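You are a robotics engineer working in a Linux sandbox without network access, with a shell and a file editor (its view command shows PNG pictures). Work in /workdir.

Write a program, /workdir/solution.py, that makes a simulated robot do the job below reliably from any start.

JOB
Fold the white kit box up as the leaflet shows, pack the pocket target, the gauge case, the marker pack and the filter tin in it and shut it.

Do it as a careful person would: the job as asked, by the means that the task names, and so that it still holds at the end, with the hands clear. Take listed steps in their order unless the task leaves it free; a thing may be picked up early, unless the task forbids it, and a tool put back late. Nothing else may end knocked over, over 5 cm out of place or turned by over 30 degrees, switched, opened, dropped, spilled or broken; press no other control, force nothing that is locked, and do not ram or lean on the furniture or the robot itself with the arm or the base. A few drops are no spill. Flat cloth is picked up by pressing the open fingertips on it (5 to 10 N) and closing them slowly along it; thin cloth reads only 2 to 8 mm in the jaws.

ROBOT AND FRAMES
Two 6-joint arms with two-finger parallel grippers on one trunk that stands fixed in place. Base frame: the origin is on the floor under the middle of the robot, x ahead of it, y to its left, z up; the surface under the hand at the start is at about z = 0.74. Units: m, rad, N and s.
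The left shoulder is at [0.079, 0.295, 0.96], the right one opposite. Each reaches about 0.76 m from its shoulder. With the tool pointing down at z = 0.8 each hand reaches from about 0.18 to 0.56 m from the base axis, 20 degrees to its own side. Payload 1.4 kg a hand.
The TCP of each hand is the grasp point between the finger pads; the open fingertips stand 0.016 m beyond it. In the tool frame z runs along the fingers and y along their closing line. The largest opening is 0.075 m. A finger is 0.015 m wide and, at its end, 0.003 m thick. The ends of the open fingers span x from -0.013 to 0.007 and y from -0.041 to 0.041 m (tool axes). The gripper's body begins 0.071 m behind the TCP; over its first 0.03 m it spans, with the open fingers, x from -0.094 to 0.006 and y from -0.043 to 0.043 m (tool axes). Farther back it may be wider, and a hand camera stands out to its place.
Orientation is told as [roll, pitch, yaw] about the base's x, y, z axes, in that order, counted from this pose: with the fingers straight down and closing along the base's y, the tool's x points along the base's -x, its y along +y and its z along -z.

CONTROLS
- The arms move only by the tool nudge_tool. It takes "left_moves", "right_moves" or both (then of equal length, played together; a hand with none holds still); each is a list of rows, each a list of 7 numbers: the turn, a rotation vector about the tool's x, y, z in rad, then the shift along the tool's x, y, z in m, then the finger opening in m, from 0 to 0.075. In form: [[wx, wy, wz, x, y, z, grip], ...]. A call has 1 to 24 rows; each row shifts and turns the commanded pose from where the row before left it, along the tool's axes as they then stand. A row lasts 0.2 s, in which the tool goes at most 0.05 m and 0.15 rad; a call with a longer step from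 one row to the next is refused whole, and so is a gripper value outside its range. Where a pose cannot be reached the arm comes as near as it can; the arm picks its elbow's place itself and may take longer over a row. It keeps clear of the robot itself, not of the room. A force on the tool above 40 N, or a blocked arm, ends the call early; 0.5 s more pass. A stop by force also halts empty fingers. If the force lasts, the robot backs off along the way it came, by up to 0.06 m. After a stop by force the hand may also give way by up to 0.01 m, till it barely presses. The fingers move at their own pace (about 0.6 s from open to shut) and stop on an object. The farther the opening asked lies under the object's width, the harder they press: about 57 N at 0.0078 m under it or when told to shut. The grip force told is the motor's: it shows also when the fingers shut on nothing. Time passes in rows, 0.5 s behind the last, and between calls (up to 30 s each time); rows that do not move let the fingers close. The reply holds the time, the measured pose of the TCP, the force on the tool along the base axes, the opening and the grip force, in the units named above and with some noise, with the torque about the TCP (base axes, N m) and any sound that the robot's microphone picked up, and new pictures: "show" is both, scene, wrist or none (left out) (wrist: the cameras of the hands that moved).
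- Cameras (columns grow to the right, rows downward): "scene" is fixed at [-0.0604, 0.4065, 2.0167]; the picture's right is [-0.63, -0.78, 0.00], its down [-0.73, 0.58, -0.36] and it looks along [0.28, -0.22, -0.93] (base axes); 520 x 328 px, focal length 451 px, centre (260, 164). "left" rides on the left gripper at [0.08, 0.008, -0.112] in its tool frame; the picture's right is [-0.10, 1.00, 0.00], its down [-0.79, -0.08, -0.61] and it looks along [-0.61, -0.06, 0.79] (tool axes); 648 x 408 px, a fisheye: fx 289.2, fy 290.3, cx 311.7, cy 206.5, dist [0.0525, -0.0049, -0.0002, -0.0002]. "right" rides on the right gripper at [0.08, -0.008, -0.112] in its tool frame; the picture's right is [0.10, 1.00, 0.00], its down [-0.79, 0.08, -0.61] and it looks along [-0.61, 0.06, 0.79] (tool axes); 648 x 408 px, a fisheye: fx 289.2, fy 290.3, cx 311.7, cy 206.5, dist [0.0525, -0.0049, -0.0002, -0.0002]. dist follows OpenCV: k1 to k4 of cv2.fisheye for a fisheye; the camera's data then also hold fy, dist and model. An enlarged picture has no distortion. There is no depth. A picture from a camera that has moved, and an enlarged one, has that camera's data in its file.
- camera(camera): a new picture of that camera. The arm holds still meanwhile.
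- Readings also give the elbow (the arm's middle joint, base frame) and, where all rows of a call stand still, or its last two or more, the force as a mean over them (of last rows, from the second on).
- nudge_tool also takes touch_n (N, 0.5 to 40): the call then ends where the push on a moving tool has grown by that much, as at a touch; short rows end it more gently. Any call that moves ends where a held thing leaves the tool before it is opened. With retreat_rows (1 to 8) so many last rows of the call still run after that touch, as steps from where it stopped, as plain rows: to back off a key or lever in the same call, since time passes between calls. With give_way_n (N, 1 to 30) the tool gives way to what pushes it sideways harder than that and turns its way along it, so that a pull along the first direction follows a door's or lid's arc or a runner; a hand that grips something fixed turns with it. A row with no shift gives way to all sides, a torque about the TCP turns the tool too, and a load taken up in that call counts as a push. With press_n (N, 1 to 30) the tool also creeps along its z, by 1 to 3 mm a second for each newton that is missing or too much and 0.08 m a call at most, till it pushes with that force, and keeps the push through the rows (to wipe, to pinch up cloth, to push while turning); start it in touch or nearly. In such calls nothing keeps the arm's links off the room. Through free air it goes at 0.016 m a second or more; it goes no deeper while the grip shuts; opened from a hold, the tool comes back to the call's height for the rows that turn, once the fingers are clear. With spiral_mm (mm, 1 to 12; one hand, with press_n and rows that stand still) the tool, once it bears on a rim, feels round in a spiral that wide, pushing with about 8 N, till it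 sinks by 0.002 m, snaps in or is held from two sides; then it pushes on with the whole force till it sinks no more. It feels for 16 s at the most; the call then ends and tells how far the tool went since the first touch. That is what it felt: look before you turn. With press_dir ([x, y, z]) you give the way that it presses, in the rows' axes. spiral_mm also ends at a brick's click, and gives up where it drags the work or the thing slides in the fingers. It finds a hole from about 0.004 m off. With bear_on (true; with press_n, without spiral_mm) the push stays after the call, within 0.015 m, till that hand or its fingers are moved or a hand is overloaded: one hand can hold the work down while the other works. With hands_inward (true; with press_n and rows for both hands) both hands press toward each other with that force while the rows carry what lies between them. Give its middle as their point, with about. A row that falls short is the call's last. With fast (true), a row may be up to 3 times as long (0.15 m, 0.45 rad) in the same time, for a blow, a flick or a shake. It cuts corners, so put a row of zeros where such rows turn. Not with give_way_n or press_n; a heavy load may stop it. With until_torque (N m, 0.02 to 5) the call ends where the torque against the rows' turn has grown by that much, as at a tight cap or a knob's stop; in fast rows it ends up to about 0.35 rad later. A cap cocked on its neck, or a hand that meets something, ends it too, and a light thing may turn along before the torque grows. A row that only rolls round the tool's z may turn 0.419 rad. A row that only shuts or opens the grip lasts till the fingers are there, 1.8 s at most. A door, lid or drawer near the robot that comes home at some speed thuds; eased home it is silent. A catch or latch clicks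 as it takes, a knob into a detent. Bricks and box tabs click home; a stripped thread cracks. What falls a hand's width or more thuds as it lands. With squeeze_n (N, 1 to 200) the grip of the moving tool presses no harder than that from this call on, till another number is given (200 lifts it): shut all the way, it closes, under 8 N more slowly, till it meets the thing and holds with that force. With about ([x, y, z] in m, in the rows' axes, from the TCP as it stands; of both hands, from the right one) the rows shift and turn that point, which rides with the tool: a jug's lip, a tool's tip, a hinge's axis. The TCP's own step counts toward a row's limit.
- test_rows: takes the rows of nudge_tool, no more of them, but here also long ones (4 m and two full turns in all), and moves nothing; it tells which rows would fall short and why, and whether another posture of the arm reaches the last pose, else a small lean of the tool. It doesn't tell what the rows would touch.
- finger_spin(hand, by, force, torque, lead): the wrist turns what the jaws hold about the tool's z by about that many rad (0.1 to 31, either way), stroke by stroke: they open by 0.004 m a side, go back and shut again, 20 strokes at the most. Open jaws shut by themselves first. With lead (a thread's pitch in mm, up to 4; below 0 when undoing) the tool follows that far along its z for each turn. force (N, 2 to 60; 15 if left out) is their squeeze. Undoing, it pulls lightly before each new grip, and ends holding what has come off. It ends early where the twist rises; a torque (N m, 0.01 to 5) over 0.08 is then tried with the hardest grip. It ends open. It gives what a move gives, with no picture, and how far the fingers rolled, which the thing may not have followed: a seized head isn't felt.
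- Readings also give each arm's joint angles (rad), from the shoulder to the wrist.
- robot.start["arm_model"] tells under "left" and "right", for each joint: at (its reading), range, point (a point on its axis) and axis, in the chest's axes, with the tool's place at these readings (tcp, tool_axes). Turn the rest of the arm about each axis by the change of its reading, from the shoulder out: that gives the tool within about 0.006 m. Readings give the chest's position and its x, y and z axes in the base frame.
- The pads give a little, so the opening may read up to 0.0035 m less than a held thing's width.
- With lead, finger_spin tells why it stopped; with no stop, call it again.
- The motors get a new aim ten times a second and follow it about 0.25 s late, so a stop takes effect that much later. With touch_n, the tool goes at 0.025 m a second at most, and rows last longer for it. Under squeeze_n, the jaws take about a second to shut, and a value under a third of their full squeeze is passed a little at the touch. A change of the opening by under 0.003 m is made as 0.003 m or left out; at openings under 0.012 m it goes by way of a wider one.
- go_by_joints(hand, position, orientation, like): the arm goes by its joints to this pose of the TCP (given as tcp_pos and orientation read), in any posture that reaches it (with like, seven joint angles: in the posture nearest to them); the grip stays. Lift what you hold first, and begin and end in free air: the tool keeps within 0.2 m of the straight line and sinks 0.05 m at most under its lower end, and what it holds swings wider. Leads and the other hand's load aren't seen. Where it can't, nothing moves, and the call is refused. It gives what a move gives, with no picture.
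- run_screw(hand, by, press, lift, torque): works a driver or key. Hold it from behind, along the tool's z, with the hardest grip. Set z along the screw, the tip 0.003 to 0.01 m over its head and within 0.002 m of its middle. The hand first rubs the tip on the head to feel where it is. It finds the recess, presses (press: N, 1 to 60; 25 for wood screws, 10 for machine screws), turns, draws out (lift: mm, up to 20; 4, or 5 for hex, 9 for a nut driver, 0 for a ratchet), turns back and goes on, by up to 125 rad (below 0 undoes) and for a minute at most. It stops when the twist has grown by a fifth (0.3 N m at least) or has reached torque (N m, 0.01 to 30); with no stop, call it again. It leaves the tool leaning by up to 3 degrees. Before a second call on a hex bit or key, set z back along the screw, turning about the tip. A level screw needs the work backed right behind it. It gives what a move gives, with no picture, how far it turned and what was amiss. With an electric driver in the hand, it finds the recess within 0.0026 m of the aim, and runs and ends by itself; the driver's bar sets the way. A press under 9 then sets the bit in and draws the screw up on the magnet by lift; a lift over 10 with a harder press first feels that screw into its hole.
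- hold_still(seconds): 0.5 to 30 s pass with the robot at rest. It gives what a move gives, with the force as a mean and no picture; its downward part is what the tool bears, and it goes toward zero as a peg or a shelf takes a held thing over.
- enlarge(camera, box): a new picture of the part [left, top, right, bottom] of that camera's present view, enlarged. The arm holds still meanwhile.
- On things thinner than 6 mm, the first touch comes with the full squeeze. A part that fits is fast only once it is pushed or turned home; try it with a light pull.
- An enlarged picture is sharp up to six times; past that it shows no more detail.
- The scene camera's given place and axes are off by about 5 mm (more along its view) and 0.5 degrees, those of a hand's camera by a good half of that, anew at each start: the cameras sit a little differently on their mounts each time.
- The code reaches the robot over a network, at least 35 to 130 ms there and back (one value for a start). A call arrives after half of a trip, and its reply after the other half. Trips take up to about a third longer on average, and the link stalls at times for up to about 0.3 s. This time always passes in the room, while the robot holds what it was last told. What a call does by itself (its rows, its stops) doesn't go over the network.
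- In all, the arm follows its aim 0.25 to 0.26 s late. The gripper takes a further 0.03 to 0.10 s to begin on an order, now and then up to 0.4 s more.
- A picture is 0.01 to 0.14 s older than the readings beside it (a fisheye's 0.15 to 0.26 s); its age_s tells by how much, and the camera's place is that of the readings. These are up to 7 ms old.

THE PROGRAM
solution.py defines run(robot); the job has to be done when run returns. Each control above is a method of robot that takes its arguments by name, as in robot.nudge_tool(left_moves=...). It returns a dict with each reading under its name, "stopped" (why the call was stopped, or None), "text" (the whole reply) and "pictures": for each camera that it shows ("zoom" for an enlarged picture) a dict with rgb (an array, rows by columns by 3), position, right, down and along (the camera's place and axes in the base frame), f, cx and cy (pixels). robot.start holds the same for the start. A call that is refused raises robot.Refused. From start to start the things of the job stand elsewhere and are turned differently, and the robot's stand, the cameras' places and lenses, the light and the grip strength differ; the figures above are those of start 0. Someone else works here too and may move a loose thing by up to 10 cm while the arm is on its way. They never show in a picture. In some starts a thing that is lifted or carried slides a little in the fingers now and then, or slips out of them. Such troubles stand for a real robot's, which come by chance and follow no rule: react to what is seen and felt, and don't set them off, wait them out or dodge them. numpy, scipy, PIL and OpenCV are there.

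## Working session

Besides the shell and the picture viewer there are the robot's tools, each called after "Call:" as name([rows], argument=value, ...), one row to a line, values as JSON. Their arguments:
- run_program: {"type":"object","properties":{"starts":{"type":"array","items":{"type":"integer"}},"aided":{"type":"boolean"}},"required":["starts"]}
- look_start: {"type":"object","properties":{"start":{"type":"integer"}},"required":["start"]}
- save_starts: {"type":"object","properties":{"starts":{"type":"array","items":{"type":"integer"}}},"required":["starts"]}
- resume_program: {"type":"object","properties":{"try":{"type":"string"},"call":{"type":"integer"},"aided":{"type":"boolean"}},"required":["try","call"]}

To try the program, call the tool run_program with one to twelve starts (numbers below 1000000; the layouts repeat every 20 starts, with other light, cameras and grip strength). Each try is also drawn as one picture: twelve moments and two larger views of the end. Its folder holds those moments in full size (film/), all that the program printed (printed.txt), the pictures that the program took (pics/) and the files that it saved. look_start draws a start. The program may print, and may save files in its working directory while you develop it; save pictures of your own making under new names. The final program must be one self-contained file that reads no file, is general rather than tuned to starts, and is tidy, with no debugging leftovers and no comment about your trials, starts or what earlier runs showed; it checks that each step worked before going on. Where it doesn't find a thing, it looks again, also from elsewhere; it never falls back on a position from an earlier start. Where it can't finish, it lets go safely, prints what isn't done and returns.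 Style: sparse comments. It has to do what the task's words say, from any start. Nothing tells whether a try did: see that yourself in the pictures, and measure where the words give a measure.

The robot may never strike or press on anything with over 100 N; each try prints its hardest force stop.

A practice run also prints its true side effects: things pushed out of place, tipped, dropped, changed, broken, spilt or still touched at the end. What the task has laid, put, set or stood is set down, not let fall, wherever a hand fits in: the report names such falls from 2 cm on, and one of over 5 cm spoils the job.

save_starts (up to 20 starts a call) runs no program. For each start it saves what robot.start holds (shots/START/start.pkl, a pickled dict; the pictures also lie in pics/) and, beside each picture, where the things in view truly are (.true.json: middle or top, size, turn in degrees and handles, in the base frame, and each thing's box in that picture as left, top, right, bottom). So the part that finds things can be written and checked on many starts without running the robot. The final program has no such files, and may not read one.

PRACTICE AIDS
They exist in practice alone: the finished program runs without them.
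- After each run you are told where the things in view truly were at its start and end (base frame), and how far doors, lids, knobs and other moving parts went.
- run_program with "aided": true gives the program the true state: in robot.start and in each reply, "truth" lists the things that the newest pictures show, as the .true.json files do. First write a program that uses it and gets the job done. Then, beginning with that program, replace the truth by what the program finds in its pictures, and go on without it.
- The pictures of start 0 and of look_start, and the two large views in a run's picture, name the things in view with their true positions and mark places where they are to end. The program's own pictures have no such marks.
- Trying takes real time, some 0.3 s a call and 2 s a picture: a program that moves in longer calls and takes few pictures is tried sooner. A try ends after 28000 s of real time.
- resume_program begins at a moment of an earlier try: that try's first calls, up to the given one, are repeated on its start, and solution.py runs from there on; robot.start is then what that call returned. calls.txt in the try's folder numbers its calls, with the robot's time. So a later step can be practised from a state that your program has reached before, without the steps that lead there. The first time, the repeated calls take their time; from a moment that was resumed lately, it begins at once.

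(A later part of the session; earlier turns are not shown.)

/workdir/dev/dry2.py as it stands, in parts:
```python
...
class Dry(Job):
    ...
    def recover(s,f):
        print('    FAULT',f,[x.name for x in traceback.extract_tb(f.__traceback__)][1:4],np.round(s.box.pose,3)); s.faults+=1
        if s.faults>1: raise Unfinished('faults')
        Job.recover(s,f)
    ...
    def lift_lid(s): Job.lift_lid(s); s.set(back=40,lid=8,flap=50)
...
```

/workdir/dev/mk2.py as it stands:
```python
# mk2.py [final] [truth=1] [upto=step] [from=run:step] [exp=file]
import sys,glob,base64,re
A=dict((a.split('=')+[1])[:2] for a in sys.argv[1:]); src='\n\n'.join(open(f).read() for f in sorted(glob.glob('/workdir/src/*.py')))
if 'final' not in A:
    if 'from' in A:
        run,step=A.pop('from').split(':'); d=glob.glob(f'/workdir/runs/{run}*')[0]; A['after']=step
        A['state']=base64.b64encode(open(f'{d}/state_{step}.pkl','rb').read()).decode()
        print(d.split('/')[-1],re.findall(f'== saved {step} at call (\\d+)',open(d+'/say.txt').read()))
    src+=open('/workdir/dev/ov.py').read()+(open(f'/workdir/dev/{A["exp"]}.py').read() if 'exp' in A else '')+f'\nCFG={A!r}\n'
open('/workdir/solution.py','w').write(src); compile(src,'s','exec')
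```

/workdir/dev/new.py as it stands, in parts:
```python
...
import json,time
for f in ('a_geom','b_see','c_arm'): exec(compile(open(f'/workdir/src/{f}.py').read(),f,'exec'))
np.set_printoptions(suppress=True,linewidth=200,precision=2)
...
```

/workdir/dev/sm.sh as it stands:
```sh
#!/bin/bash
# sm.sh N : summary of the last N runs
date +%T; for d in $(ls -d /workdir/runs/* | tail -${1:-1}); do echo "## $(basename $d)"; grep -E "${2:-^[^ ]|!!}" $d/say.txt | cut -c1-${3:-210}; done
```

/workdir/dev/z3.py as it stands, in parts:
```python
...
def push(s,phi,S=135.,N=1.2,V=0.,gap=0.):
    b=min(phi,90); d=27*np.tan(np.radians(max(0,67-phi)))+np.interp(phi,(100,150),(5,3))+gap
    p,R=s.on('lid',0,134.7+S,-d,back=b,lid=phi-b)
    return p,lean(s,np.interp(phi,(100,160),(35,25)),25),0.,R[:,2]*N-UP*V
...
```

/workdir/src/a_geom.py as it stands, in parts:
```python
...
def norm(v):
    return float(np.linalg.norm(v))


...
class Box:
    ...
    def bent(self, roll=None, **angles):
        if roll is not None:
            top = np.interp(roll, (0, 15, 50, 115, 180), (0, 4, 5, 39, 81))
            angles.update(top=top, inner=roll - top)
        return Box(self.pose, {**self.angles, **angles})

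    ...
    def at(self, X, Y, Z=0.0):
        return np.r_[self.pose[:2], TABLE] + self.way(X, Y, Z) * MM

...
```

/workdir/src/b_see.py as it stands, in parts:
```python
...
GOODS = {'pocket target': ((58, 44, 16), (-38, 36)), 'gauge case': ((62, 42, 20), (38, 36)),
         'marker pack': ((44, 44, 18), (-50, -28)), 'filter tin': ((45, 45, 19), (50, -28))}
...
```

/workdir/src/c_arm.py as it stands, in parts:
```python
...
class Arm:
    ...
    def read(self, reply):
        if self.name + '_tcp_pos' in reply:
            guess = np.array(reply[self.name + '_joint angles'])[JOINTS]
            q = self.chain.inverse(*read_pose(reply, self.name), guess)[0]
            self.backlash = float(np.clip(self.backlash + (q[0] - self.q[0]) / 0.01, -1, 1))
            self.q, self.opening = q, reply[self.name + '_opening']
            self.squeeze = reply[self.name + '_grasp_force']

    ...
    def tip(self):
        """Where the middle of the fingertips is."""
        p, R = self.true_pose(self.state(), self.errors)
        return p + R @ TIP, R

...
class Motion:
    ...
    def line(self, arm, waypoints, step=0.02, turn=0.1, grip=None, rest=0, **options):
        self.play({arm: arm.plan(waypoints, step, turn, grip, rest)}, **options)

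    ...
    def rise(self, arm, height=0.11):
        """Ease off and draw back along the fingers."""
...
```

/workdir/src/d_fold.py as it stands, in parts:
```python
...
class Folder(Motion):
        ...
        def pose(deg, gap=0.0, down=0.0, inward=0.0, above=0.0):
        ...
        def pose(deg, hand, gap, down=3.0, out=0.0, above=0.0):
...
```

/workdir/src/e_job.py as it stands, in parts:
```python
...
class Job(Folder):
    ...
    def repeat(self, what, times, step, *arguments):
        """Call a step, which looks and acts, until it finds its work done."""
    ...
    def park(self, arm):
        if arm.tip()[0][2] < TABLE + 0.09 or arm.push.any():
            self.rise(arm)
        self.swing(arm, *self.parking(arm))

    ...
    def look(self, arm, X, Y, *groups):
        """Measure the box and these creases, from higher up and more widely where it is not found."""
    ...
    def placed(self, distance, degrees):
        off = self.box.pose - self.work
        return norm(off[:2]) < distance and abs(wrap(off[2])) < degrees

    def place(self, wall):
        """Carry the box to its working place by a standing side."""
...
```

Call:
run_program(starts=[0,13], aided=true)

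```text
start 0: the program crashed; ended at 994 s after 391 calls; force stops 0; side effects: none; picture: runs/101_start0/film.png
truly, at the start (base frame, m): white kit box middle [0.345, 0.301, 0.741], turned 175.0 degrees; pocket target middle [0.293, -0.084, 0.752], turned -90.0 degrees; white kit box inside top [0.345, 0.299, 0.743], turned 175.0 degrees; gauge case middle [0.293, -0.16, 0.754], turned -90.0 degrees; marker pack middle [0.397, -0.084, 0.753], turned -90.0 degrees; filter tin middle [0.397, -0.16, 0.753], turned -90.0 degrees; kit goods tray middle [0.345, -0.122, 0.746], turned -90.0 degrees; white kit box lid flap middle [0.317, -0.016, 0.741], turned to 0.0 degrees (shut 90.0, open 0.0); white kit box back wall middle [0.335, 0.19, 0.741], turned to -0.0 degrees (shut 90.0, open 0.0); white kit box right back ear middle [0.22, 0.201, 0.741], turned to 0.0 degrees (shut 90.0, open 0.0); white kit box left back ear middle [0.45, 0.181, 0.741], turned to 0.0 degrees (shut 90.0, open 0.0); white kit box lid middle [0.326, 0.085, 0.741], turned to 0.0 degrees (shut 90.0, open 0.0); white kit box right side middle [0.229, 0.311, 0.741], turned to 0.0 degrees (shut 90.0, open 0.0); white kit box left side middle [0.46, 0.291, 0.741], turned to 0.0 degrees (shut 90.0, open 0.0); white kit box right lid wing middle [0.221, 0.091, 0.741], turned to 0.0 degrees (shut 90.0, open 0.0); white kit box left lid wing middle [0.431, 0.073, 0.741], turned to 0.0 degrees (shut 90.0, open 0.0)
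truly, at the end (base frame, m): white kit box middle [0.377, 0.065, 0.741], turned 1.0 degrees; pocket target middle [0.293, -0.084, 0.752], turned -90.0 degrees; white kit box inside top [0.377, 0.067, 0.743], turned 1.0 degrees; gauge case middle [0.293, -0.16, 0.754], turned -90.0 degrees; marker pack middle [0.397, -0.084, 0.753], turned -90.0 degrees; filter tin middle [0.397, -0.16, 0.753], turned -90.0 degrees; white kit box wall top middle [0.379, -0.019, 0.79], turned to 80.9 degrees (shut 90.0, open 0.0); white kit box inner wall middle [0.379, -0.015, 0.767], turned to 98.2 degrees (shut 90.0, open 0.0); white kit box front wall middle [0.379, -0.022, 0.766], turned to 89.5 degrees (shut 90.0, open 0.0); white kit box left front ear middle [0.317, -0.02, 0.766], turned to 89.6 degrees (shut 90.0, open 0.0); white kit box right side middle [0.469, 0.067, 0.766], turned to 90.1 degrees (shut 90.0, open 0.0); white kit box left side middle [0.286, 0.063, 0.766], turned to 89.7 degrees (shut 90.0, open 0.0); white kit box left back ear middle [0.311, 0.148, 0.766], turned to 87.8 degrees (shut 90.0, open 0.0); white kit box right back ear middle [0.44, 0.15, 0.765], turned to 88.1 degrees (shut 90.0, open 0.0); white kit box back wall middle [0.375, 0.176, 0.741], turned to -0.0 degrees (shut 90.0, open 0.0); kit goods tray middle [0.345, -0.122, 0.746], turned -90.0 degrees
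truly, parts that move: white kit box lid flap turns from 90 (shut) to 0 (open) degrees: 0 at the start, -0.1 to 127.6 on the way, 66.2 at the end; white kit box back wall turns from 90 (shut) to 0 (open) degrees: -0 at the start, -0.7 to 0.3 on the way, -0 at the end; white kit box right back ear turns from 90 (shut) to 0 (open) degrees: 0 at the start, -52.2 to 155.4 on the way, 88.1 at the end; white kit box left back ear turns from 90 (shut) to 0 (open) degrees: 0 at the start, -39.8 to 154.7 on the way, 87.8 at the end; white kit box lid turns from 90 (shut) to 0 (open) degrees: 0 at the start, -0.2 to 0.5 on the way, 0 at the end; white kit box right side turns from 90 (shut) to 0 (open) degrees: 0 at the start, 0 to 155.9 on the way, 90.1 at the end; white kit box left side turns from 90 (shut) to 0 (open) degrees: 0 at the start, 0 to 152.2 on the way, 89.7 at the end; white kit box right lid wing turns from 90 (shut) to 0 (open) degrees: 0 at the start, 0 to 164.1 on the way, 90.3 at the end
Traceback (most recent call last):
  File "solution.py", line 1729, in run
    getattr(s,n)(); s.save(n)
    ~~~~~~~~~~~~^^
  File "solution.py", line 1442, in back_wall
    self.repeat('the back wall is not up', 4, self.back)
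    ~~~~~~~~~~~^^^^^^^^^^^^^^^^^^^^^^^^^^^^^^^^^^^^^^^^^
  File "solution.py", line 1678, in repeat
    def repeat(s,what,times,*a): return Job.repeat(s,what,min(times,int(CFG.get('times',99))),*a)
                                        ~~~~~~~~~~^^^^^^^^^^^^^^^^^^^^^^^^^^^^^^^^^^^^^^^^^^^^^^^
  File "solution.py", line 1125, in repeat
    raise Unfinished(what)
<run_path>.Unfinished: the back wall is not up

During handling of the above exception, another exception occurred:

Traceback (most recent call last):
  File "solution.py", line 1734, in run
    s.recover(e); print('Not done:',e)
    ~~~~~~~~~^^^
  File "solution.py", line 1677, in recover
    if s.nf==int(CFG.get('strict',99)): raise Unfinished('strict')
                                        ^^^^^^^^^^^^^^^^^^^^^^^^^^
<run_path>.Unfinished: strict

start 13: the program ran to its end; ended at 911 s after 361 calls; force stops 2, the hardest at 40 N; side effects: none; picture: runs/101_start13/film.png
truly, at the start (base frame, m): white kit box middle [0.402, 0.173, 0.741], turned 176.0 degrees; pocket target middle [0.343, -0.234, 0.752], turned -90.0 degrees; white kit box inside top [0.402, 0.171, 0.743], turned 176.0 degrees; gauge case middle [0.343, -0.31, 0.754], turned -90.0 degrees; marker pack middle [0.447, -0.234, 0.753], turned -90.0 degrees; filter tin middle [0.447, -0.31, 0.753], turned -90.0 degrees; kit goods tray middle [0.395, -0.272, 0.746], turned -90.0 degrees; white kit box lid flap middle [0.377, -0.144, 0.741], turned to 0.0 degrees (shut 90.0, open 0.0); white kit box right back ear middle [0.278, 0.072, 0.741], turned to 0.0 degrees (shut 90.0, open 0.0); white kit box right lid wing middle [0.28, -0.038, 0.741], turned to 0.0 degrees (shut 90.0, open 0.0); white kit box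 right side middle [0.287, 0.182, 0.741], turned to 0.0 degrees (shut 90.0, open 0.0); white kit box back wall middle [0.393, 0.062, 0.741], turned to -0.0 degrees (shut 90.0, open 0.0); white kit box lid middle [0.385, -0.043, 0.741], turned to 0.0 degrees (shut 90.0, open 0.0); white kit box left lid wing middle [0.49, -0.054, 0.741], turned to 0.0 degrees (shut 90.0, open 0.0); white kit box right front ear middle [0.296, 0.294, 0.741], turned to -0.0 degrees (shut 90.0, open 0.0); white kit box left back ear middle [0.509, 0.054, 0.741], turned to 0.0 degrees (shut 90.0, open 0.0)
truly, at the end (base frame, m): white kit box middle [0.382, 0.065, 0.741], turned 0.0 degrees; white kit box inside top [0.382, 0.066, 0.743], turned 0.0 degrees; marker pack middle [0.447, -0.234, 0.753], turned -90.0 degrees; filter tin middle [0.447, -0.31, 0.753], turned -90.0 degrees; white kit box wall top middle [0.381, -0.019, 0.79], turned to 80.4 degrees (shut 90.0, open 0.0); white kit box inner wall middle [0.381, -0.015, 0.767], turned to 98.6 degrees (shut 90.0, open 0.0); white kit box front wall middle [0.381, -0.022, 0.766], turned to 89.5 degrees (shut 90.0, open 0.0); white kit box left front ear middle [0.319, -0.018, 0.765], turned to 89.6 degrees (shut 90.0, open 0.0); white kit box right side middle [0.473, 0.064, 0.766], turned to 89.9 degrees (shut 90.0, open 0.0); white kit box left side middle [0.29, 0.065, 0.766], turned to 90.5 degrees (shut 90.0, open 0.0); white kit box left back ear middle [0.318, 0.149, 0.765], turned to 87.8 degrees (shut 90.0, open 0.0); white kit box right back ear middle [0.447, 0.148, 0.765], turned to 88.0 degrees (shut 90.0, open 0.0); white kit box back wall middle [0.382, 0.175, 0.741], turned to -0.0 degrees (shut 90.0, open 0.0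); white kit box left lid wing middle [0.298, 0.285, 0.76], turned to 95.2 degrees (shut 90.0, open 0.0); white kit box lid middle [0.383, 0.281, 0.741], turned to 0.0 degrees (shut 90.0, open 0.0); white kit box right lid wing middle [0.468, 0.284, 0.76], turned to 96.3 degrees (shut 90.0, open 0.0)
truly, parts that move: white kit box lid flap turns from 90 (shut) to 0 (open) degrees: 0 at the start, -0.1 to 127.8 on the way, 66.5 at the end; white kit box right back ear turns from 90 (shut) to 0 (open) degrees: 0 at the start, -19.8 to 154.9 on the way, 88 at the end; white kit box right lid wing turns from 90 (shut) to 0 (open) degrees: 0 at the start, 0 to 172 on the way, 96.3 at the end; white kit box right side turns from 90 (shut) to 0 (open) degrees: 0 at the start, 0 to 144.9 on the way, 89.9 at the end; white kit box back wall turns from 90 (shut) to 0 (open) degrees: -0 at the start, -1.2 to 0.7 on the way, -0 at the end; white kit box lid turns from 90 (shut) to 0 (open) degrees: 0 at the start, -0.2 to 0.2 on the way, 0 at the end; white kit box left lid wing turns from 90 (shut) to 0 (open) degrees: 0 at the start, 0 to 168.7 on the way, 95.2 at the end; white kit box right front ear turns from 90 (shut) to 0 (open) degrees: -0 at the start, -19.5 to 155.1 on the way, 89.6 at the end
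Not done: strict
```

```bash
cd /workdir/dev; ls ../runs/101_start0; ./sm.sh 1 '^[^ ]|!!' 230
```

```text
calls.txt
film
film.png
pics
printed.txt
solution.py
state_ears.pkl
state_front_wall.pkl
state_lid_creases.pkl
state_sides.pkl
state_survey.pkl
state_turn_round.pkl
07:35:40
## 101_start13
edge 195.0 boff [-1.2  6.  -0. ]
== saved survey at call 24 t=60
look 27 sides.bring_near [401 179 176]  0.3s ERR [0 -0 -0] 
look 38 sides.side [401 179 176] sideL=16 1.7s ERR [0 -0 -0] 
  48 side.flatten L[-76 -12 32] e[0 -0 0] F[0 0 0] w[0 0 0] o10.9/1 BOX[382 315 -180] sideL=112 fearL=-0 bearL=-0  !! stopped in row 6 (left hand): the arm was blocked (hand on something outside); the commanded pose is now the mea
FAULT 48 sides stopped in row 6 (left hand): the arm was blocked (hand on something outside); the commanded pose is now the measured one ['side', 'flatten', 'line', 'play']
look 54 sides.side [353 318 184] sideL=77 1.7s ERR [-1 -2 0] 
look 67 sides.side [352 318 184] sideL=94 fearL=-39 bearL=-39 1.7s ERR [-1 -2 0] 
look 79 sides.place [379 321 180] sideL=91 1.0s ERR [-1 -1 0] 
look 90 sides.side [380 321 180] sideR=18 1.5s ERR [-1 -1 0] 
  94 pinch.take L[118 -10 9] e[0 -0 -0] F[0 0 0] w[0 0 0] o26.8/10 sideR=21  !! stopped in row 4 (left hand): the force on the tool passed its limit at 40 N (the readings are from after the stop); the commanded pose is now the mea
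FAULT 94 sides stopped in row 4 (left hand): the force on the tool passed its limit at 40 N (the readings are from after the stop); the commanded pose is now the measured one ['side', 'pinch', 'take', 'line']
look 100 sides.side [380 321 181]  1.6s ERR [-2 -2 1] 
look 114 sides.side [390 320 179] sideR=87 fearR=-7 bearR=-7 1.6s ERR [-1 -1 0] 
== saved sides at call 114 t=278
look 120 ears.ear [390 320 179]  1.3s ERR [-1 -1 0] 
look 133 ears.ear [389 320 180] fearL=89 1.3s ERR [-2 -2 1] 
look 146 ears.ear [389 320 180] fearR=89 1.4s ERR [-1 -2 1] 
look 149 ears.ear [390 320 179]  1.3s ERR [-1 -2 0] 
look 162 ears.ear [389 321 180] bearR=89 1.3s ERR [-1 -1 1] 
look 175 ears.ear [389 321 180] bearL=89 0.8s ERR [-1 -1 1] 
== saved ears at call 175 t=467
look 178 front_wall.front [389 320 180]  2.6s ERR [-1 -2 1] 
  185 pinch.lever L[17 -151 28] e[0 -0 -0] F[0 0 0] w[0 0 0] o70.5/0 top=1 inner=13 fearL=84  !! stopped in row 1 (left hand): the force on the tool passed its limit at 40 N (the readings are from after the stop); the commanded po
FAULT 185 front_wall stopped in row 1 (left hand): the force on the tool passed its limit at 40 N (the readings are from after the stop); the commanded pose is now the measured one ['front', 'pinch', 'lever', 'line']
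look 196 front_wall.front [389 320 180] inner=10 fearL=84 2.9s ERR [-2 -2 1] inner-3
look 207 front_wall.front [389 320 180] top=4 inner=14 2.9s ERR [-2 -2 1] 
look 225 front_wall.front [390 320 179] front=45 top=7 inner=42 sideL=90 fearL=89 2.8s ERR [-1 -2 0] top+4 inner-5
look 249 front_wall.front [391 321 179] front=90 top=81 inner=99 2.8s ERR [-1 -1 1] 
== saved front_wall at call 253 t=629
look 256 turn_round.place [390 322 179]  0.5s ERR [-2 -0 0] 
look 270 turn_round.place [381 71 -0]  1.1s ERR [1 -1 1] 
== saved turn_round at call 270 t=678
look 273 lid_creases.tuck [380 72 -0]  0.5s ERR [1 -0 1] 
look 284 lid_creases.tuck [380 72 -0] wingR=14 0.5s ERR [-1 -0 1] front+3
look 297 lid_creases.tuck [380 71 1] wingR=98 0.5s ERR [1 0 1] front+3 sideL+3
look 308 lid_creases.tuck [379 71 1] wingL=17 0.8s ERR [1 0 1] front+3
look 321 lid_creases.tuck [381 71 0] wingL=97 0.6s ERR [0 1 0] front+3
look 332 lid_creases.tuck [380 71 0] flap=20 0.8s ERR [-1 1 0] front+3
look 344 lid_creases.tuck [380 71 0] flap=68 0.7s ERR [-0 0 0] front+3
look 347 lid_creases.place [381 70 0]  0.7s ERR [0 -1 0] 
== saved lid_creases at call 347 t=860
look 350 back_wall.back [381 70 0]  4.8s ERR [0 -1 0] 
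  352 press.swing R[7 -39 104] e[1 -1 0] F[0 0 0] w[0 0 -0] o0.0/42   !! right hand out of reach, approached as far as the arm can: row 10 (row 10: the arm would meet the other arm; short by 0.039 m and 0.07 rad)
FAULT 352 back_wall right hand out of reach, approached as far as the arm can: row 10 (row 10: the arm would meet the other arm; short by 0.039 m and 0.07 rad) ['back', 'hold', 'press', 'swing']
look 355 back_wall.back [381 70 0]  3.7s ERR [0 -1 0] 
  357 press.swing R[8 -37 104] e[1 -1 0] F[0 0 0] w[0 0 -0] o0.0/41   !! right hand out of reach, approached as far as the arm can: row 1 (row 1: the arm would meet the other arm; short by 0.033 m and 0.07 rad)
FAULT 357 back_wall right hand out of reach, approached as far as the arm can: row 1 (row 1: the arm would meet the other arm; short by 0.033 m and 0.07 rad) ['back', 'hold', 'press', 'swing']
look 360 back_wall.back [382 70 0]  5.1s ERR [1 -1 0] front+3
REFUSED go_by_joints it found no way there; nothing moved
FAULT 360 back_wall it found no way there; nothing moved ['back', 'hold', 'press', 'swing']
END FAILED 360 Unfinished('strict') ['back_wall', 'repeat', 'repeat', 'recover']
FAULT 360  strict ['back_wall', 'repeat', 'repeat', 'recover']
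```

```bash
cd /workdir/runs/101_start13; r(){ awk "(\$1+0>=$1 && \$1+0<=$2)" say.txt | grep -vE "view.swing|swing   $" | cut -c1-170; echo; }; r 39 51; r 91 97; r 101 111; r 179 190; grep -nE "^ *(47|48|94|185)[ .:]" calls.txt | cut -c1-600; tail -c 600 ../101_start0/calls.txt
```

```text
  40 take.swing L[-117 -10 49] e[1 0 -4] F[-0 -0 -1] w[-0 -1 -0] o60.6/0   
  41 pinch.take L[-114 -9 2] e[1 1 -4] F[0 -0 0] w[-0 -0 -0] o60.6/0   
  42 pinch.take L[-119 -9 6] e[-0 1 1] F[-0 -0 -5] w[-0 0 -0] o30.4/7 sideL=24  
  43 pinch.take L[-92 -10 36] e[-1 0 1] F[-1 -0 -2] w[-0 0 0] o2.1/54 sideL=90  
  44 side.carry L[-66 -156 38] e[-3 0 3] F[-0 0 1] w[-0 1 0] o2.1/54 BOX[389 313 -180]  
  45 side.carry L[-65 -156 37] e[-5 1 2] F[-0 0 0] w[-0 2 0] o2.1/54   
  46 side.carry L[-66 -155 37] e[-1 1 2] F[-1 -0 -0] w[-0 1 0] o1.8/54   
  47 side.flatten L[-64 -11 24] e[2 -1 -0] F[-1 -1 -12] w[-0 -0 0] o2.1/54 BOX[386 315 180] sideL=138 fearL=-3 bearL=-3  
  48 side.flatten L[-76 -12 32] e[0 -0 0] F[0 0 0] w[0 0 0] o10.9/1 BOX[382 315 -180] sideL=112 fearL=-0 bearL=-0  !! stopped in row 6 (left hand): the arm was blocked (h
  49 recover.set_grip L[-70 -12 28] e[6 -0 -5] F[-0 0 1] w[0 -2 -0] o30.9/0 BOX[380 315 -179] sideL=106  
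  50 recover.rise L[6 -11 112] e[10 -1 -10] F[-2 -0 2] w[1 -5 0] o30.7/0 BOX[355 314 -176] sideL=76  

  92 take.swing L[122 -10 56] e[-1 0 1] F[-0 -0 -1] w[0 0 0] o54.9/0   
  93 pinch.take L[117 -10 7] e[1 -0 -1] F[1 1 3] w[0 0 -0] o54.9/0   
  94 pinch.take L[118 -10 9] e[0 -0 -0] F[0 0 0] w[0 0 0] o26.8/10 sideR=21  !! stopped in row 4 (left hand): the force on the tool passed its limit at 40 N (the readings
  95 recover.set_grip L[118 -10 9] e[-0 -0 0] F[-0 -0 -0] w[0 -0 0] o46.8/0   
  96 recover.rise L[134 -11 120] e[3 -1 -2] F[0 0 2] w[0 -0 0] o46.8/0   

  102 take.swing L[122 -11 55] e[-0 -1 0] F[0 0 1] w[-0 0 -0] o54.9/0   
  103 pinch.take L[117 -11 6] e[1 -1 -2] F[1 1 5] w[0 0 0] o54.9/0   
  104 pinch.take L[120 -10 8] e[1 -0 2] F[-1 -1 -9] w[-0 0 0] o27.8/19   
  105 pinch.take L[91 -10 37] e[-0 -0 2] F[1 -0 -7] w[-1 0 -0] o2.1/54 sideR=89  
  106 side.flatten L[63 -10 27] e[-5 0 -2] F[-1 -0 -11] w[-0 1 -0] o2.1/54 sideR=132  
  107 side.flatten L[57 -9 19] e[-2 1 -1] F[-2 -0 -14] w[0 0 -0] o11.7/4 sideR=139 fearR=-6 bearR=-6  
  108 side.flatten L[59 -8 16] e[4 2 -3] F[-3 -0 -20] w[0 -1 0] o18.2/3 sideR=142 fearR=-12 bearR=-12  
  109 flatten.wait BOX[384 316 -180] sideR=145 fearR=-20 bearR=-20  
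  110 side.flatten L[85 -9 35] e[-3 1 -2] F[0 -0 2] w[0 1 0] o31.5/0 BOX[392 315 179] sideR=86 fearR=-6 bearR=-7  
  111 side.flatten L[90 -9 75] e[2 1 -2] F[-0 0 1] w[0 -0 0] o31.5/0   

  180 lever.swing L[15 -154 71] e[-1 -1 -2] F[-0 0 0] w[0 -0 0] o74.9/0   
  181 pinch.lever L[13 -156 6] e[-2 0 -1] F[0 0 -0] w[0 0 -0] o74.9/0   
  182 pinch.lever L[16 -152 -0] e[1 4 -3] F[0 3 -24] w[1 -0 -0] o74.6/0   
  183 pinch.lever L[15 -149 1] e[0 4 -3] F[0 3 -23] w[1 0 -0] o69.4/16   
  184 pinch.lever L[17 -141 18] e[2 4 -3] F[-0 3 -22] w[1 -1 -0] o60.6/7 inner=38 top=14  
  185 pinch.lever L[17 -151 28] e[0 -0 -0] F[0 0 0] w[0 0 0] o70.5/0 top=1 inner=13 fearL=84  !! stopped in row 1 (left hand): the force on the tool passed its limit at 4
  186 recover.set_grip L[15 -150 27] e[-2 1 -1] F[0 0 1] w[0 1 0] o74.6/0 R[2 318 5] e[2 2 -0] F[-0 0 -9] w[0 -0 -0] o0.0/41   
  187 recover.rise L[18 -91 118] e[4 -1 -4] F[-0 3 6] w[1 0 1] o74.9/0 R[2 318 5] e[2 2 -0] F[-0 0 -8] w[1 -0 -0] o0.0/41   
  188 recover.rise R[1 317 8] e[-1 -0 2] F[0 0 -4] w[-0 0 -0] o0.0/41   
  189 recover.rise R[40 352 119] e[2 1 -3] F[-0 0 1] w[1 -1 0] o0.0/40 sideL=92  

47:47 112.7 s nudge_tool
48:48 115.5 s nudge_tool
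94:94 224.4 s nudge_tool
185:185 492.1 s nudge_tool
7.8 s nudge_tool
367 910.6 s nudge_tool
368 915.4 s nudge_tool
369 918.2 s nudge_tool
370 921.0 s nudge_tool
371 925.8 s nudge_tool
372 929.8 s nudge_tool
373 932.6 s nudge_tool
374 937.4 s nudge_tool
375 942.8 s go_by_joints
376 945.1 s nudge_tool
377 947.9 s nudge_tool
378 950.7 s nudge_tool
379 955.5 s nudge_tool
380 960.2 s go_by_joints
381 961.0 s nudge_tool
382 963.7 s nudge_tool
383 966.5 s nudge_tool
384 971.3 s nudge_tool
385 977.1 s go_by_joints
386 977.9 s nudge_tool
387 980.6 s nudge_tool
388 983.5 s nudge_tool
389 988.2 s nudge_tool
390 993.5 s go_by_joints
391 994.2 s nudge_tool
```

```bash
cd /workdir/src; cat > ../dev/ed.py <<'E'
def sub(f,a,b,n=1):
    f={'a':'a_geom','b':'b_see','c':'c_arm','d':'d_fold','e':'e_job'}.get(f,'../dev/'+f); f=f'/workdir/src/{f}.py'
    s=open(f).read(); assert s.count(a)>=1,(f,a); assert n==0 or s.count(a)==n,(f,a,s.count(a)); open(f,'w').write(s.replace(a,b))
E
cd ../dev; python3 - <<'E'
from ed import sub
sub('e','''    def hold(self, X, Y, force):
        """Keep the card down with the right hand."""
        if not self.right.push.any():
            p = self.box.at(X, Y, 3)
''','''    def make_room(self, arm, p):
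        other = self.right if arm is self.left else self.left
        if norm((other.tip()[0] - p)[:2]) < 0.24:
            self.park(other)

    def hold(self, X, Y, force):
        """Keep the card down with the right hand."""
        if not self.right.push.any():
            p = self.box.at(X, Y, 3)
            self.make_room(self.right, p)
''')
sub('e','''        views, target = [], self.box.at(X, Y)
''','''        views, target = [], self.box.at(X, Y)
        self.make_room(arm, target)
''')
sub('e','''        if self.look(self.left, 0, 110, 'back lid', 'flap')['back'] > 28:
            return True
        self.hold(0, 0, 12)
        self.lift_lid()

    def back_wall(self):
        self.repeat('the back wall is not up', 4, self.back)
        self.park(self.right)
        self.park(self.left)
''','''        self.look(self.left, 0, 0, 'back lid', 'flap')
        self.hold(0, 0, 12)
        self.lift_lid()
        self.park(self.left)
        self.rise(self.right)
        return self.look(self.right, 0, 0, 'back lid')['back'] > 28

    def back_wall(self):
        self.repeat('the back wall is not up', 4, self.back)
''')
sub('e','''        self.look(self.right, 0, 0, 'back lid')
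        for name in GOODS''','''        for name in GOODS''')
sub('d','''        self.line(arm, [(p - R[:, 2] * 0.04, R)])
''','''        self.line(arm, [(p - R[:, 2] * 0.04, R)])
        self.box = box.bent(back=45)
''')
sub('d','''        self.line(arm, [pose(first, held, 0.01, 2, 0.003), pose(first, held, -0.003), pose(first + 3, held, -0.006)],
                  rest=3, loose=True)''','''        self.line(arm, [pose(first, held, 0.01, 2, 0.003), pose(first, held, 0.004), pose(first, held, 0),
                        pose(first, held, -0.003), pose(first + 3, held, -0.006)], rest=2, loose=True)''')
sub('d','''        (p, R), grip = arm.tip(), arm.opening + 0.01
''','''        (p, R), grip = arm.tip(), arm.opening + 0.01
        self.line(arm, [(p, R, arm.grip, arm.push * 0.55)], loose=True)
''')
sub('ov','''        s.recover(e); print('Not done:',e)''','''        Job.recover(s,e); print('Not done:',e)''')
E
CLR=.03 ./py dry2.py shut 1 13 2>&1 | cut -c1-200; python3 mk2.py strict=6 from=101_start13:lid_creases
```

```text
1     NEAR left [229.  29.  29.] lid.lower_lid
ok 469 132; 13     NEAR left [ 27.  27. 134.] side.look.views.views.view
    NEAR left [226.  29.  29.] lid.lower_lid
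ok 472 132; 
101_start13 ['347']
```

Call:
resume_program(try="101_start13", call=347, aided=true)

```text
start 13: the program ran to its end; ended at 1115 s after 115 calls; force stops 2, the hardest at 40 N; side effects: none; picture: runs/102_start13/film.png
truly, at the start (base frame, m): white kit box middle [0.402, 0.173, 0.741], turned 176.0 degrees; pocket target middle [0.343, -0.234, 0.752], turned -90.0 degrees; white kit box inside top [0.402, 0.171, 0.743], turned 176.0 degrees; gauge case middle [0.343, -0.31, 0.754], turned -90.0 degrees; marker pack middle [0.447, -0.234, 0.753], turned -90.0 degrees; filter tin middle [0.447, -0.31, 0.753], turned -90.0 degrees; kit goods tray middle [0.395, -0.272, 0.746], turned -90.0 degrees; white kit box lid flap middle [0.377, -0.144, 0.741], turned to 0.0 degrees (shut 90.0, open 0.0); white kit box right back ear middle [0.278, 0.072, 0.741], turned to 0.0 degrees (shut 90.0, open 0.0); white kit box right lid wing middle [0.28, -0.038, 0.741], turned to 0.0 degrees (shut 90.0, open 0.0); white kit box right side middle [0.287, 0.182, 0.741], turned to 0.0 degrees (shut 90.0, open 0.0); white kit box back wall middle [0.393, 0.062, 0.741], turned to -0.0 degrees (shut 90.0, open 0.0); white kit box lid middle [0.385, -0.043, 0.741], turned to 0.0 degrees (shut 90.0, open 0.0); white kit box left lid wing middle [0.49, -0.054, 0.741], turned to 0.0 degrees (shut 90.0, open 0.0); white kit box right front ear middle [0.296, 0.294, 0.741], turned to -0.0 degrees (shut 90.0, open 0.0); white kit box left back ear middle [0.509, 0.054, 0.741], turned to 0.0 degrees (shut 90.0, open 0.0)
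truly, at the end (base frame, m): white kit box middle [0.383, 0.066, 0.741], turned -1.0 degrees; pocket target middle [0.346, 0.097, 0.751], turned -90.0 degrees; white kit box inside top [0.383, 0.067, 0.743], turned -1.0 degrees; kit goods tray middle [0.395, -0.272, 0.746], turned -90.0 degrees; white kit box wall top middle [0.381, -0.018, 0.79], turned to 79.6 degrees (shut 90.0, open 0.0); white kit box front wall middle [0.381, -0.021, 0.766], turned to 89.5 degrees (shut 90.0, open 0.0); white kit box inner wall middle [0.381, -0.014, 0.767], turned to 99.5 degrees (shut 90.0, open 0.0); white kit box left side middle [0.291, 0.067, 0.766], turned to 90.5 degrees (shut 90.0, open 0.0); white kit box left lid wing middle [0.297, 0.071, 0.769], turned to 94.7 degrees (shut 90.0, open 0.0); white kit box lid middle [0.383, 0.073, 0.787], turned to 94.0 degrees (shut 90.0, open 0.0); white kit box right lid wing middle [0.468, 0.069, 0.769], turned to 95.7 degrees (shut 90.0, open 0.0); white kit box right side middle [0.474, 0.065, 0.766], turned to 89.8 degrees (shut 90.0, open 0.0); white kit box left back ear middle [0.319, 0.15, 0.765], turned to 89.4 degrees (shut 90.0, open 0.0); white kit box back wall middle [0.384, 0.153, 0.766], turned to 87.5 degrees (shut 90.0, open 0.0)
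truly, parts that move: white kit box lid flap turns from 90 (shut) to 0 (open) degrees: 0 at the start, -0.1 to 127.8 on the way, 85.8 at the end; white kit box right back ear turns from 90 (shut) to 0 (open) degrees: 0 at the start, -19.8 to 154.9 on the way, 89.8 at the end; white kit box right lid wing turns from 90 (shut) to 0 (open) degrees: 0 at the start, 0 to 172 on the way, 95.7 at the end; white kit box right side turns from 90 (shut) to 0 (open) degrees: 0 at the start, 0 to 144.9 on the way, 89.8 at the end; white kit box back wall turns from 90 (shut) to 0 (open) degrees: -0 at the start, -1.2 to 90.5 on the way, 87.5 at the end; white kit box lid turns from 90 (shut) to 0 (open) degrees: 0 at the start, -0.5 to 94.8 on the way, 94 at the end; white kit box left lid wing turns from 90 (shut) to 0 (open) degrees: 0 at the start, 0 to 168.7 on the way, 94.7 at the end; white kit box right front ear turns from 90 (shut) to 0 (open) degrees: -0 at the start, -19.5 to 155.1 on the way, 89.6 at the end
```

```bash
cd /workdir/dev; ./sm.sh 1 '^[^ ]|!!' 200; cd ../runs/102_start13;  awk '($1+0>=436)' say.txt | grep -vE "view.swing|swing   $" | cut -c1-190
```

```text
07:56:05
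## 102_start13
look 350 back_wall.back [381 70 0] flap=48 3.8s ERR [0 -1 0] flap-19
look 372 back_wall.back [384 72 -0] back=40 4.1s ERR [2 -1 1] 
== saved back_wall at call 372 t=927
spy 373 pocket ('[343 -228 743]', 0) ERR [2 0 -1] 0
spy 376 pocket ('[343 -227 743]', 0) ERR [1 1 -1] 0
spy 377 pocket ('[343 -226 743]', 0) ERR [1 2 -1] 0
spy 384 pocket ('[348 106 743]', 0) ERR [3 2 0] 0
spy 385 gauge  ('[343 -302 743]', 3) ERR [1 2 -1] 3
spy 388 gauge  ('[340 -301 743]', 0) ERR [-2 3 -1] 0
spy 389 gauge  ('[340 -302 743]', 0) ERR [-2 2 -1] 0
spy 396 gauge  ('[426 107 743]', 0) ERR [3 2 -0] 0
spy 397 marker ('[448 -227 743]', 0) ERR [2 1 -1] 0
spy 400 marker ('[445 -225 743]', 0) ERR [-1 3 -1] 0
spy 401 marker ('[446 -225 743]', 0) ERR [0 3 -1] 0
spy 408 marker ('[335 46 743]', 84) ERR [3 3 0] -6
spy 409 filter ('[447 -302 743]', 0) ERR [1 2 -1] 0
spy 412 filter ('[443 -301 743]', 0) ERR [-2 3 -1] 0
spy 413 filter ('[444 -299 743]', 0) ERR [-2 5 -1] 0
spy 420 filter ('[438 44 743]', 0) ERR [3 2 0] 0
== saved pack at call 420 t=1031
look 423 shut.lid [384 74 -0]  3.8s ERR [3 1 1] wingL+3
look 460 shut.lid [385 72 -0] back=87 lid=97 6.4s ERR [3 1 1] back-3 lid+3 flap-38 wingR+3 wingL+4
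== saved shut at call 462 t=1115
END ok flap=86 bearR=90 wingR=96 sideR=90 back=90 lid=94 wingL=95 fearR=90 bearL=89 front=90 top=80 inner=100 sideL=90 fearL=90
  436 lid.tuck_flap L[0 -19 91] e[0 -3 1] F[-0 0 -0] w[-1 -0 -0] o0.0/42 R[-0 -100 77] e[-0 -6 -5] F[-0 1 1] w[-1 0 -1] o0.0/37 flap=63  
  437 lid.tuck_flap L[-0 -19 91] e[-0 -3 1] F[-0 -0 -1] w[-1 -0 -0] o0.0/42 R[-0 -89 70] e[-0 -10 -11] F[-1 2 4] w[-2 0 -1] o0.0/36 flap=81  
  438 lid.tuck_flap L[-0 -19 91] e[-0 -3 1] F[-0 -1 -2] w[-1 0 -0] o0.0/41 R[-1 -79 67] e[-1 -12 -16] F[-1 4 5] w[-3 0 -1] o0.0/36 flap=96  
  439 lid.tuck_flap L[-0 -19 91] e[-0 -3 1] F[-0 -2 -2] w[-1 0 -0] o0.0/41 R[-3 -63 76] e[-4 -3 -11] F[-1 2 5] w[-1 1 -0] o0.0/36 flap=125  
  440 lid.tuck_flap L[-0 -19 90] e[-0 -3 1] F[-0 -2 -2] w[-1 0 -0] o0.0/42 R[-3 -62 79] e[-6 4 -6] F[-0 2 4] w[-0 1 1] o0.0/36   
  441 lid.tuck_flap L[-0 -19 90] e[-0 -3 2] F[-0 -2 -2] w[-1 0 -0] o0.0/42 R[-3 -64 78] e[-9 10 -4] F[0 1 3] w[1 1 1] o0.0/36 flap=124  
  442 lid.tuck_flap L[-0 -19 90] e[-0 -3 2] F[-0 -2 -2] w[-1 0 -0] o0.0/41 R[-2 -68 78] e[-10 12 -2] F[1 1 2] w[2 1 2] o0.0/36 flap=118  
  443 lid.tuck_flap L[-0 -19 90] e[-0 -3 2] F[-0 -1 -2] w[-1 -0 -0] o0.0/42 R[0 -70 78] e[-9 12 1] F[1 2 1] w[2 1 2] o0.0/37 flap=114  
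  444 lid.tuck_flap L[-1 -20 81] e[-1 -2 -0] F[-0 -2 -2] w[-1 0 -0] o0.0/42 R[2 -71 68] e[-7 14 4] F[1 2 1] w[2 1 2] o0.0/36 flap=108 lid=79  
  445 lid.tuck_flap L[-2 -21 81] e[-2 -2 -1] F[-1 -0 1] w[-0 0 -0] o0.0/42 R[2 -71 66] e[-5 15 5] F[0 1 1] w[3 0 2] o0.0/36   
  446 lid.tuck_flap L[-2 -21 81] e[-2 -2 -2] F[-1 -0 1] w[-0 0 -0] o0.0/42 R[2 -71 65] e[-3 16 6] F[-0 1 1] w[3 -1 2] o0.0/36 flap=106  
  447 lid.tuck_flap L[-4 -23 76] e[-4 -3 -1] F[-1 0 1] w[-0 0 -0] o0.0/42 R[3 -75 56] e[-1 16 9] F[-0 1 0] w[3 -1 2] o0.0/36 flap=101 lid=83  
  448 lid.tuck_flap L[-4 -23 74] e[-4 -3 -2] F[-1 1 2] w[-0 0 -0] o0.0/42 R[2 -74 55] e[0 17 9] F[-0 1 1] w[3 -1 1] o0.0/37   
  449 lid.tuck_flap L[-4 -23 75] e[-4 -3 -2] F[-1 1 2] w[-0 1 -0] o0.0/41 R[1 -75 54] e[1 17 10] F[-0 1 1] w[3 -1 2] o0.0/36   
  450 lid.tuck_flap L[-5 -23 65] e[-5 -1 -3] F[-1 1 -1] w[-0 0 -0] o0.0/42 R[2 -78 53] e[3 18 10] F[-1 -1 1] w[4 -2 2] o0.0/36 flap=96 lid=87  
  451 lid.tuck_flap R[-2 -125 73] e[-2 0 -2] F[-0 -0 1] w[-0 0 -0] o0.0/37 flap=90  
  452 lid.tuck_flap L[-10 -18 49] e[-10 5 -9] F[-1 1 -1] w[1 2 0] o0.0/42 lid=95 flap=85  
  453 lid.tuck_flap L[-10 -18 48] e[-10 6 -5] F[1 0 -5] w[1 2 0] o0.0/42   
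  454 lid.rise L[-10 -20 50] e[-0 -2 2] F[-1 2 -1] w[-0 -0 0] o0.0/41 lid=93 flap=87  
  455 lid.rise L[-44 12 122] e[-2 1 -0] F[0 -0 -0] w[0 0 -0] o0.0/41   
  457 park.swing L[-88 444 260] e[-1 -1 -0] F[0 0 -0] w[-0 0 -0] o0.0/41   
  462 park.swing R[-103 -323 189] e[-0 0 -1] F[0 0 0] w[-0 0 0] o74.9/0   
```

View /workdir/runs/102_start13/film.png

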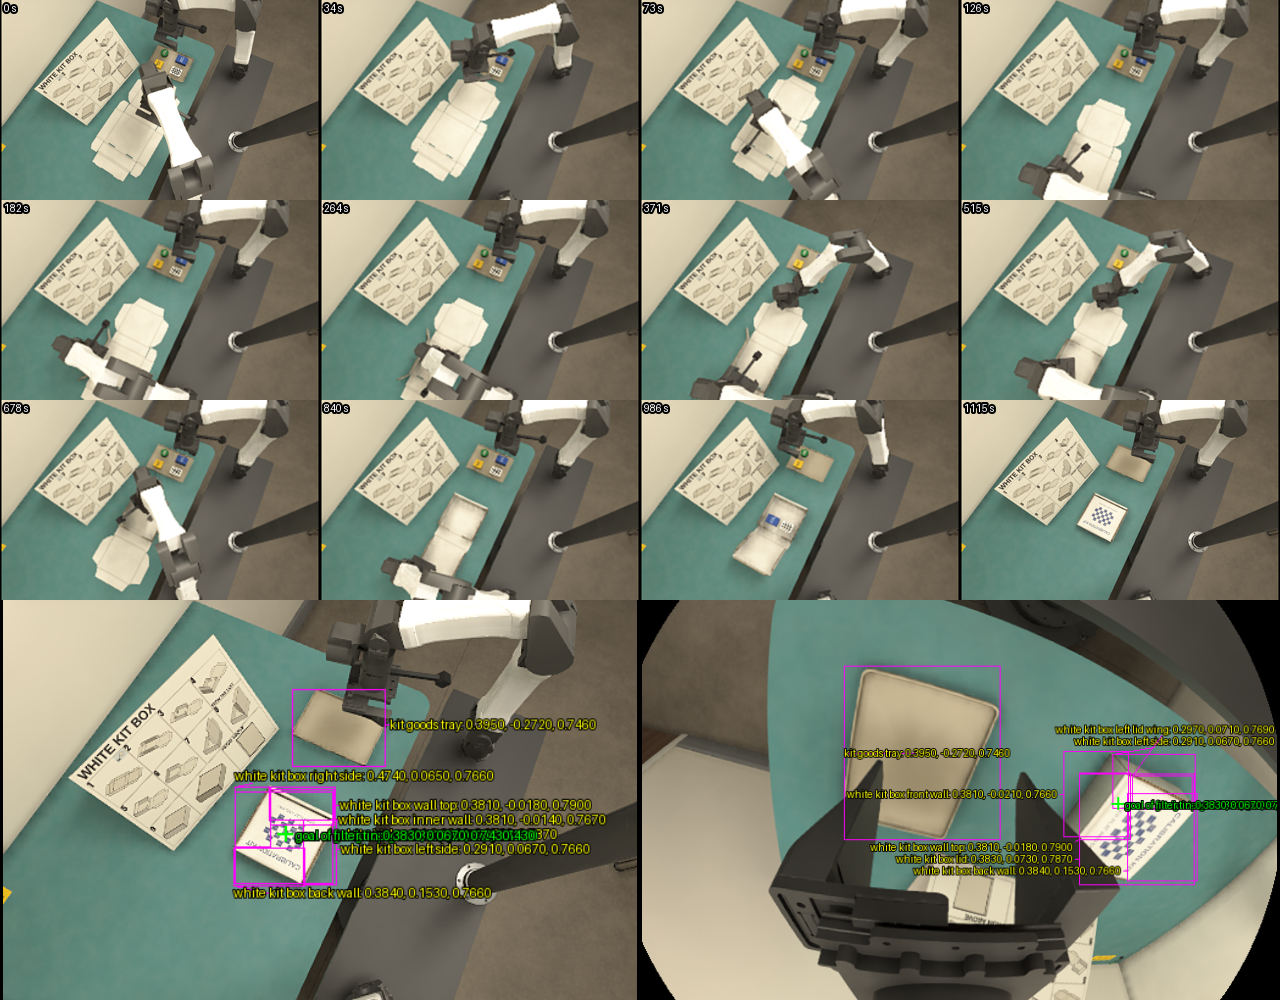

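```bash
cd /workdir/dev; python3 - <<'E'
from ed import sub
sub('e','''        self.look(self.left, 0, 0, 'back lid', 'flap')
        self.hold''','''        if self.look(self.left, 0, 110, 'back lid', 'flap')['back'] < 10 and not self.placed(0.015, 5):
            self.place('sideR')
            return False
        self.hold''')
sub('e','''55, 110)
        self.repeat('the box does not stay in place', 4, self.place, 'sideR')
''','''55, 110)
''')
sub('e',"'the back wall is not up', 4,","'the back wall is not up', 6,")
E
python3 mk2.py strict=10
```

```text
(no output)
```

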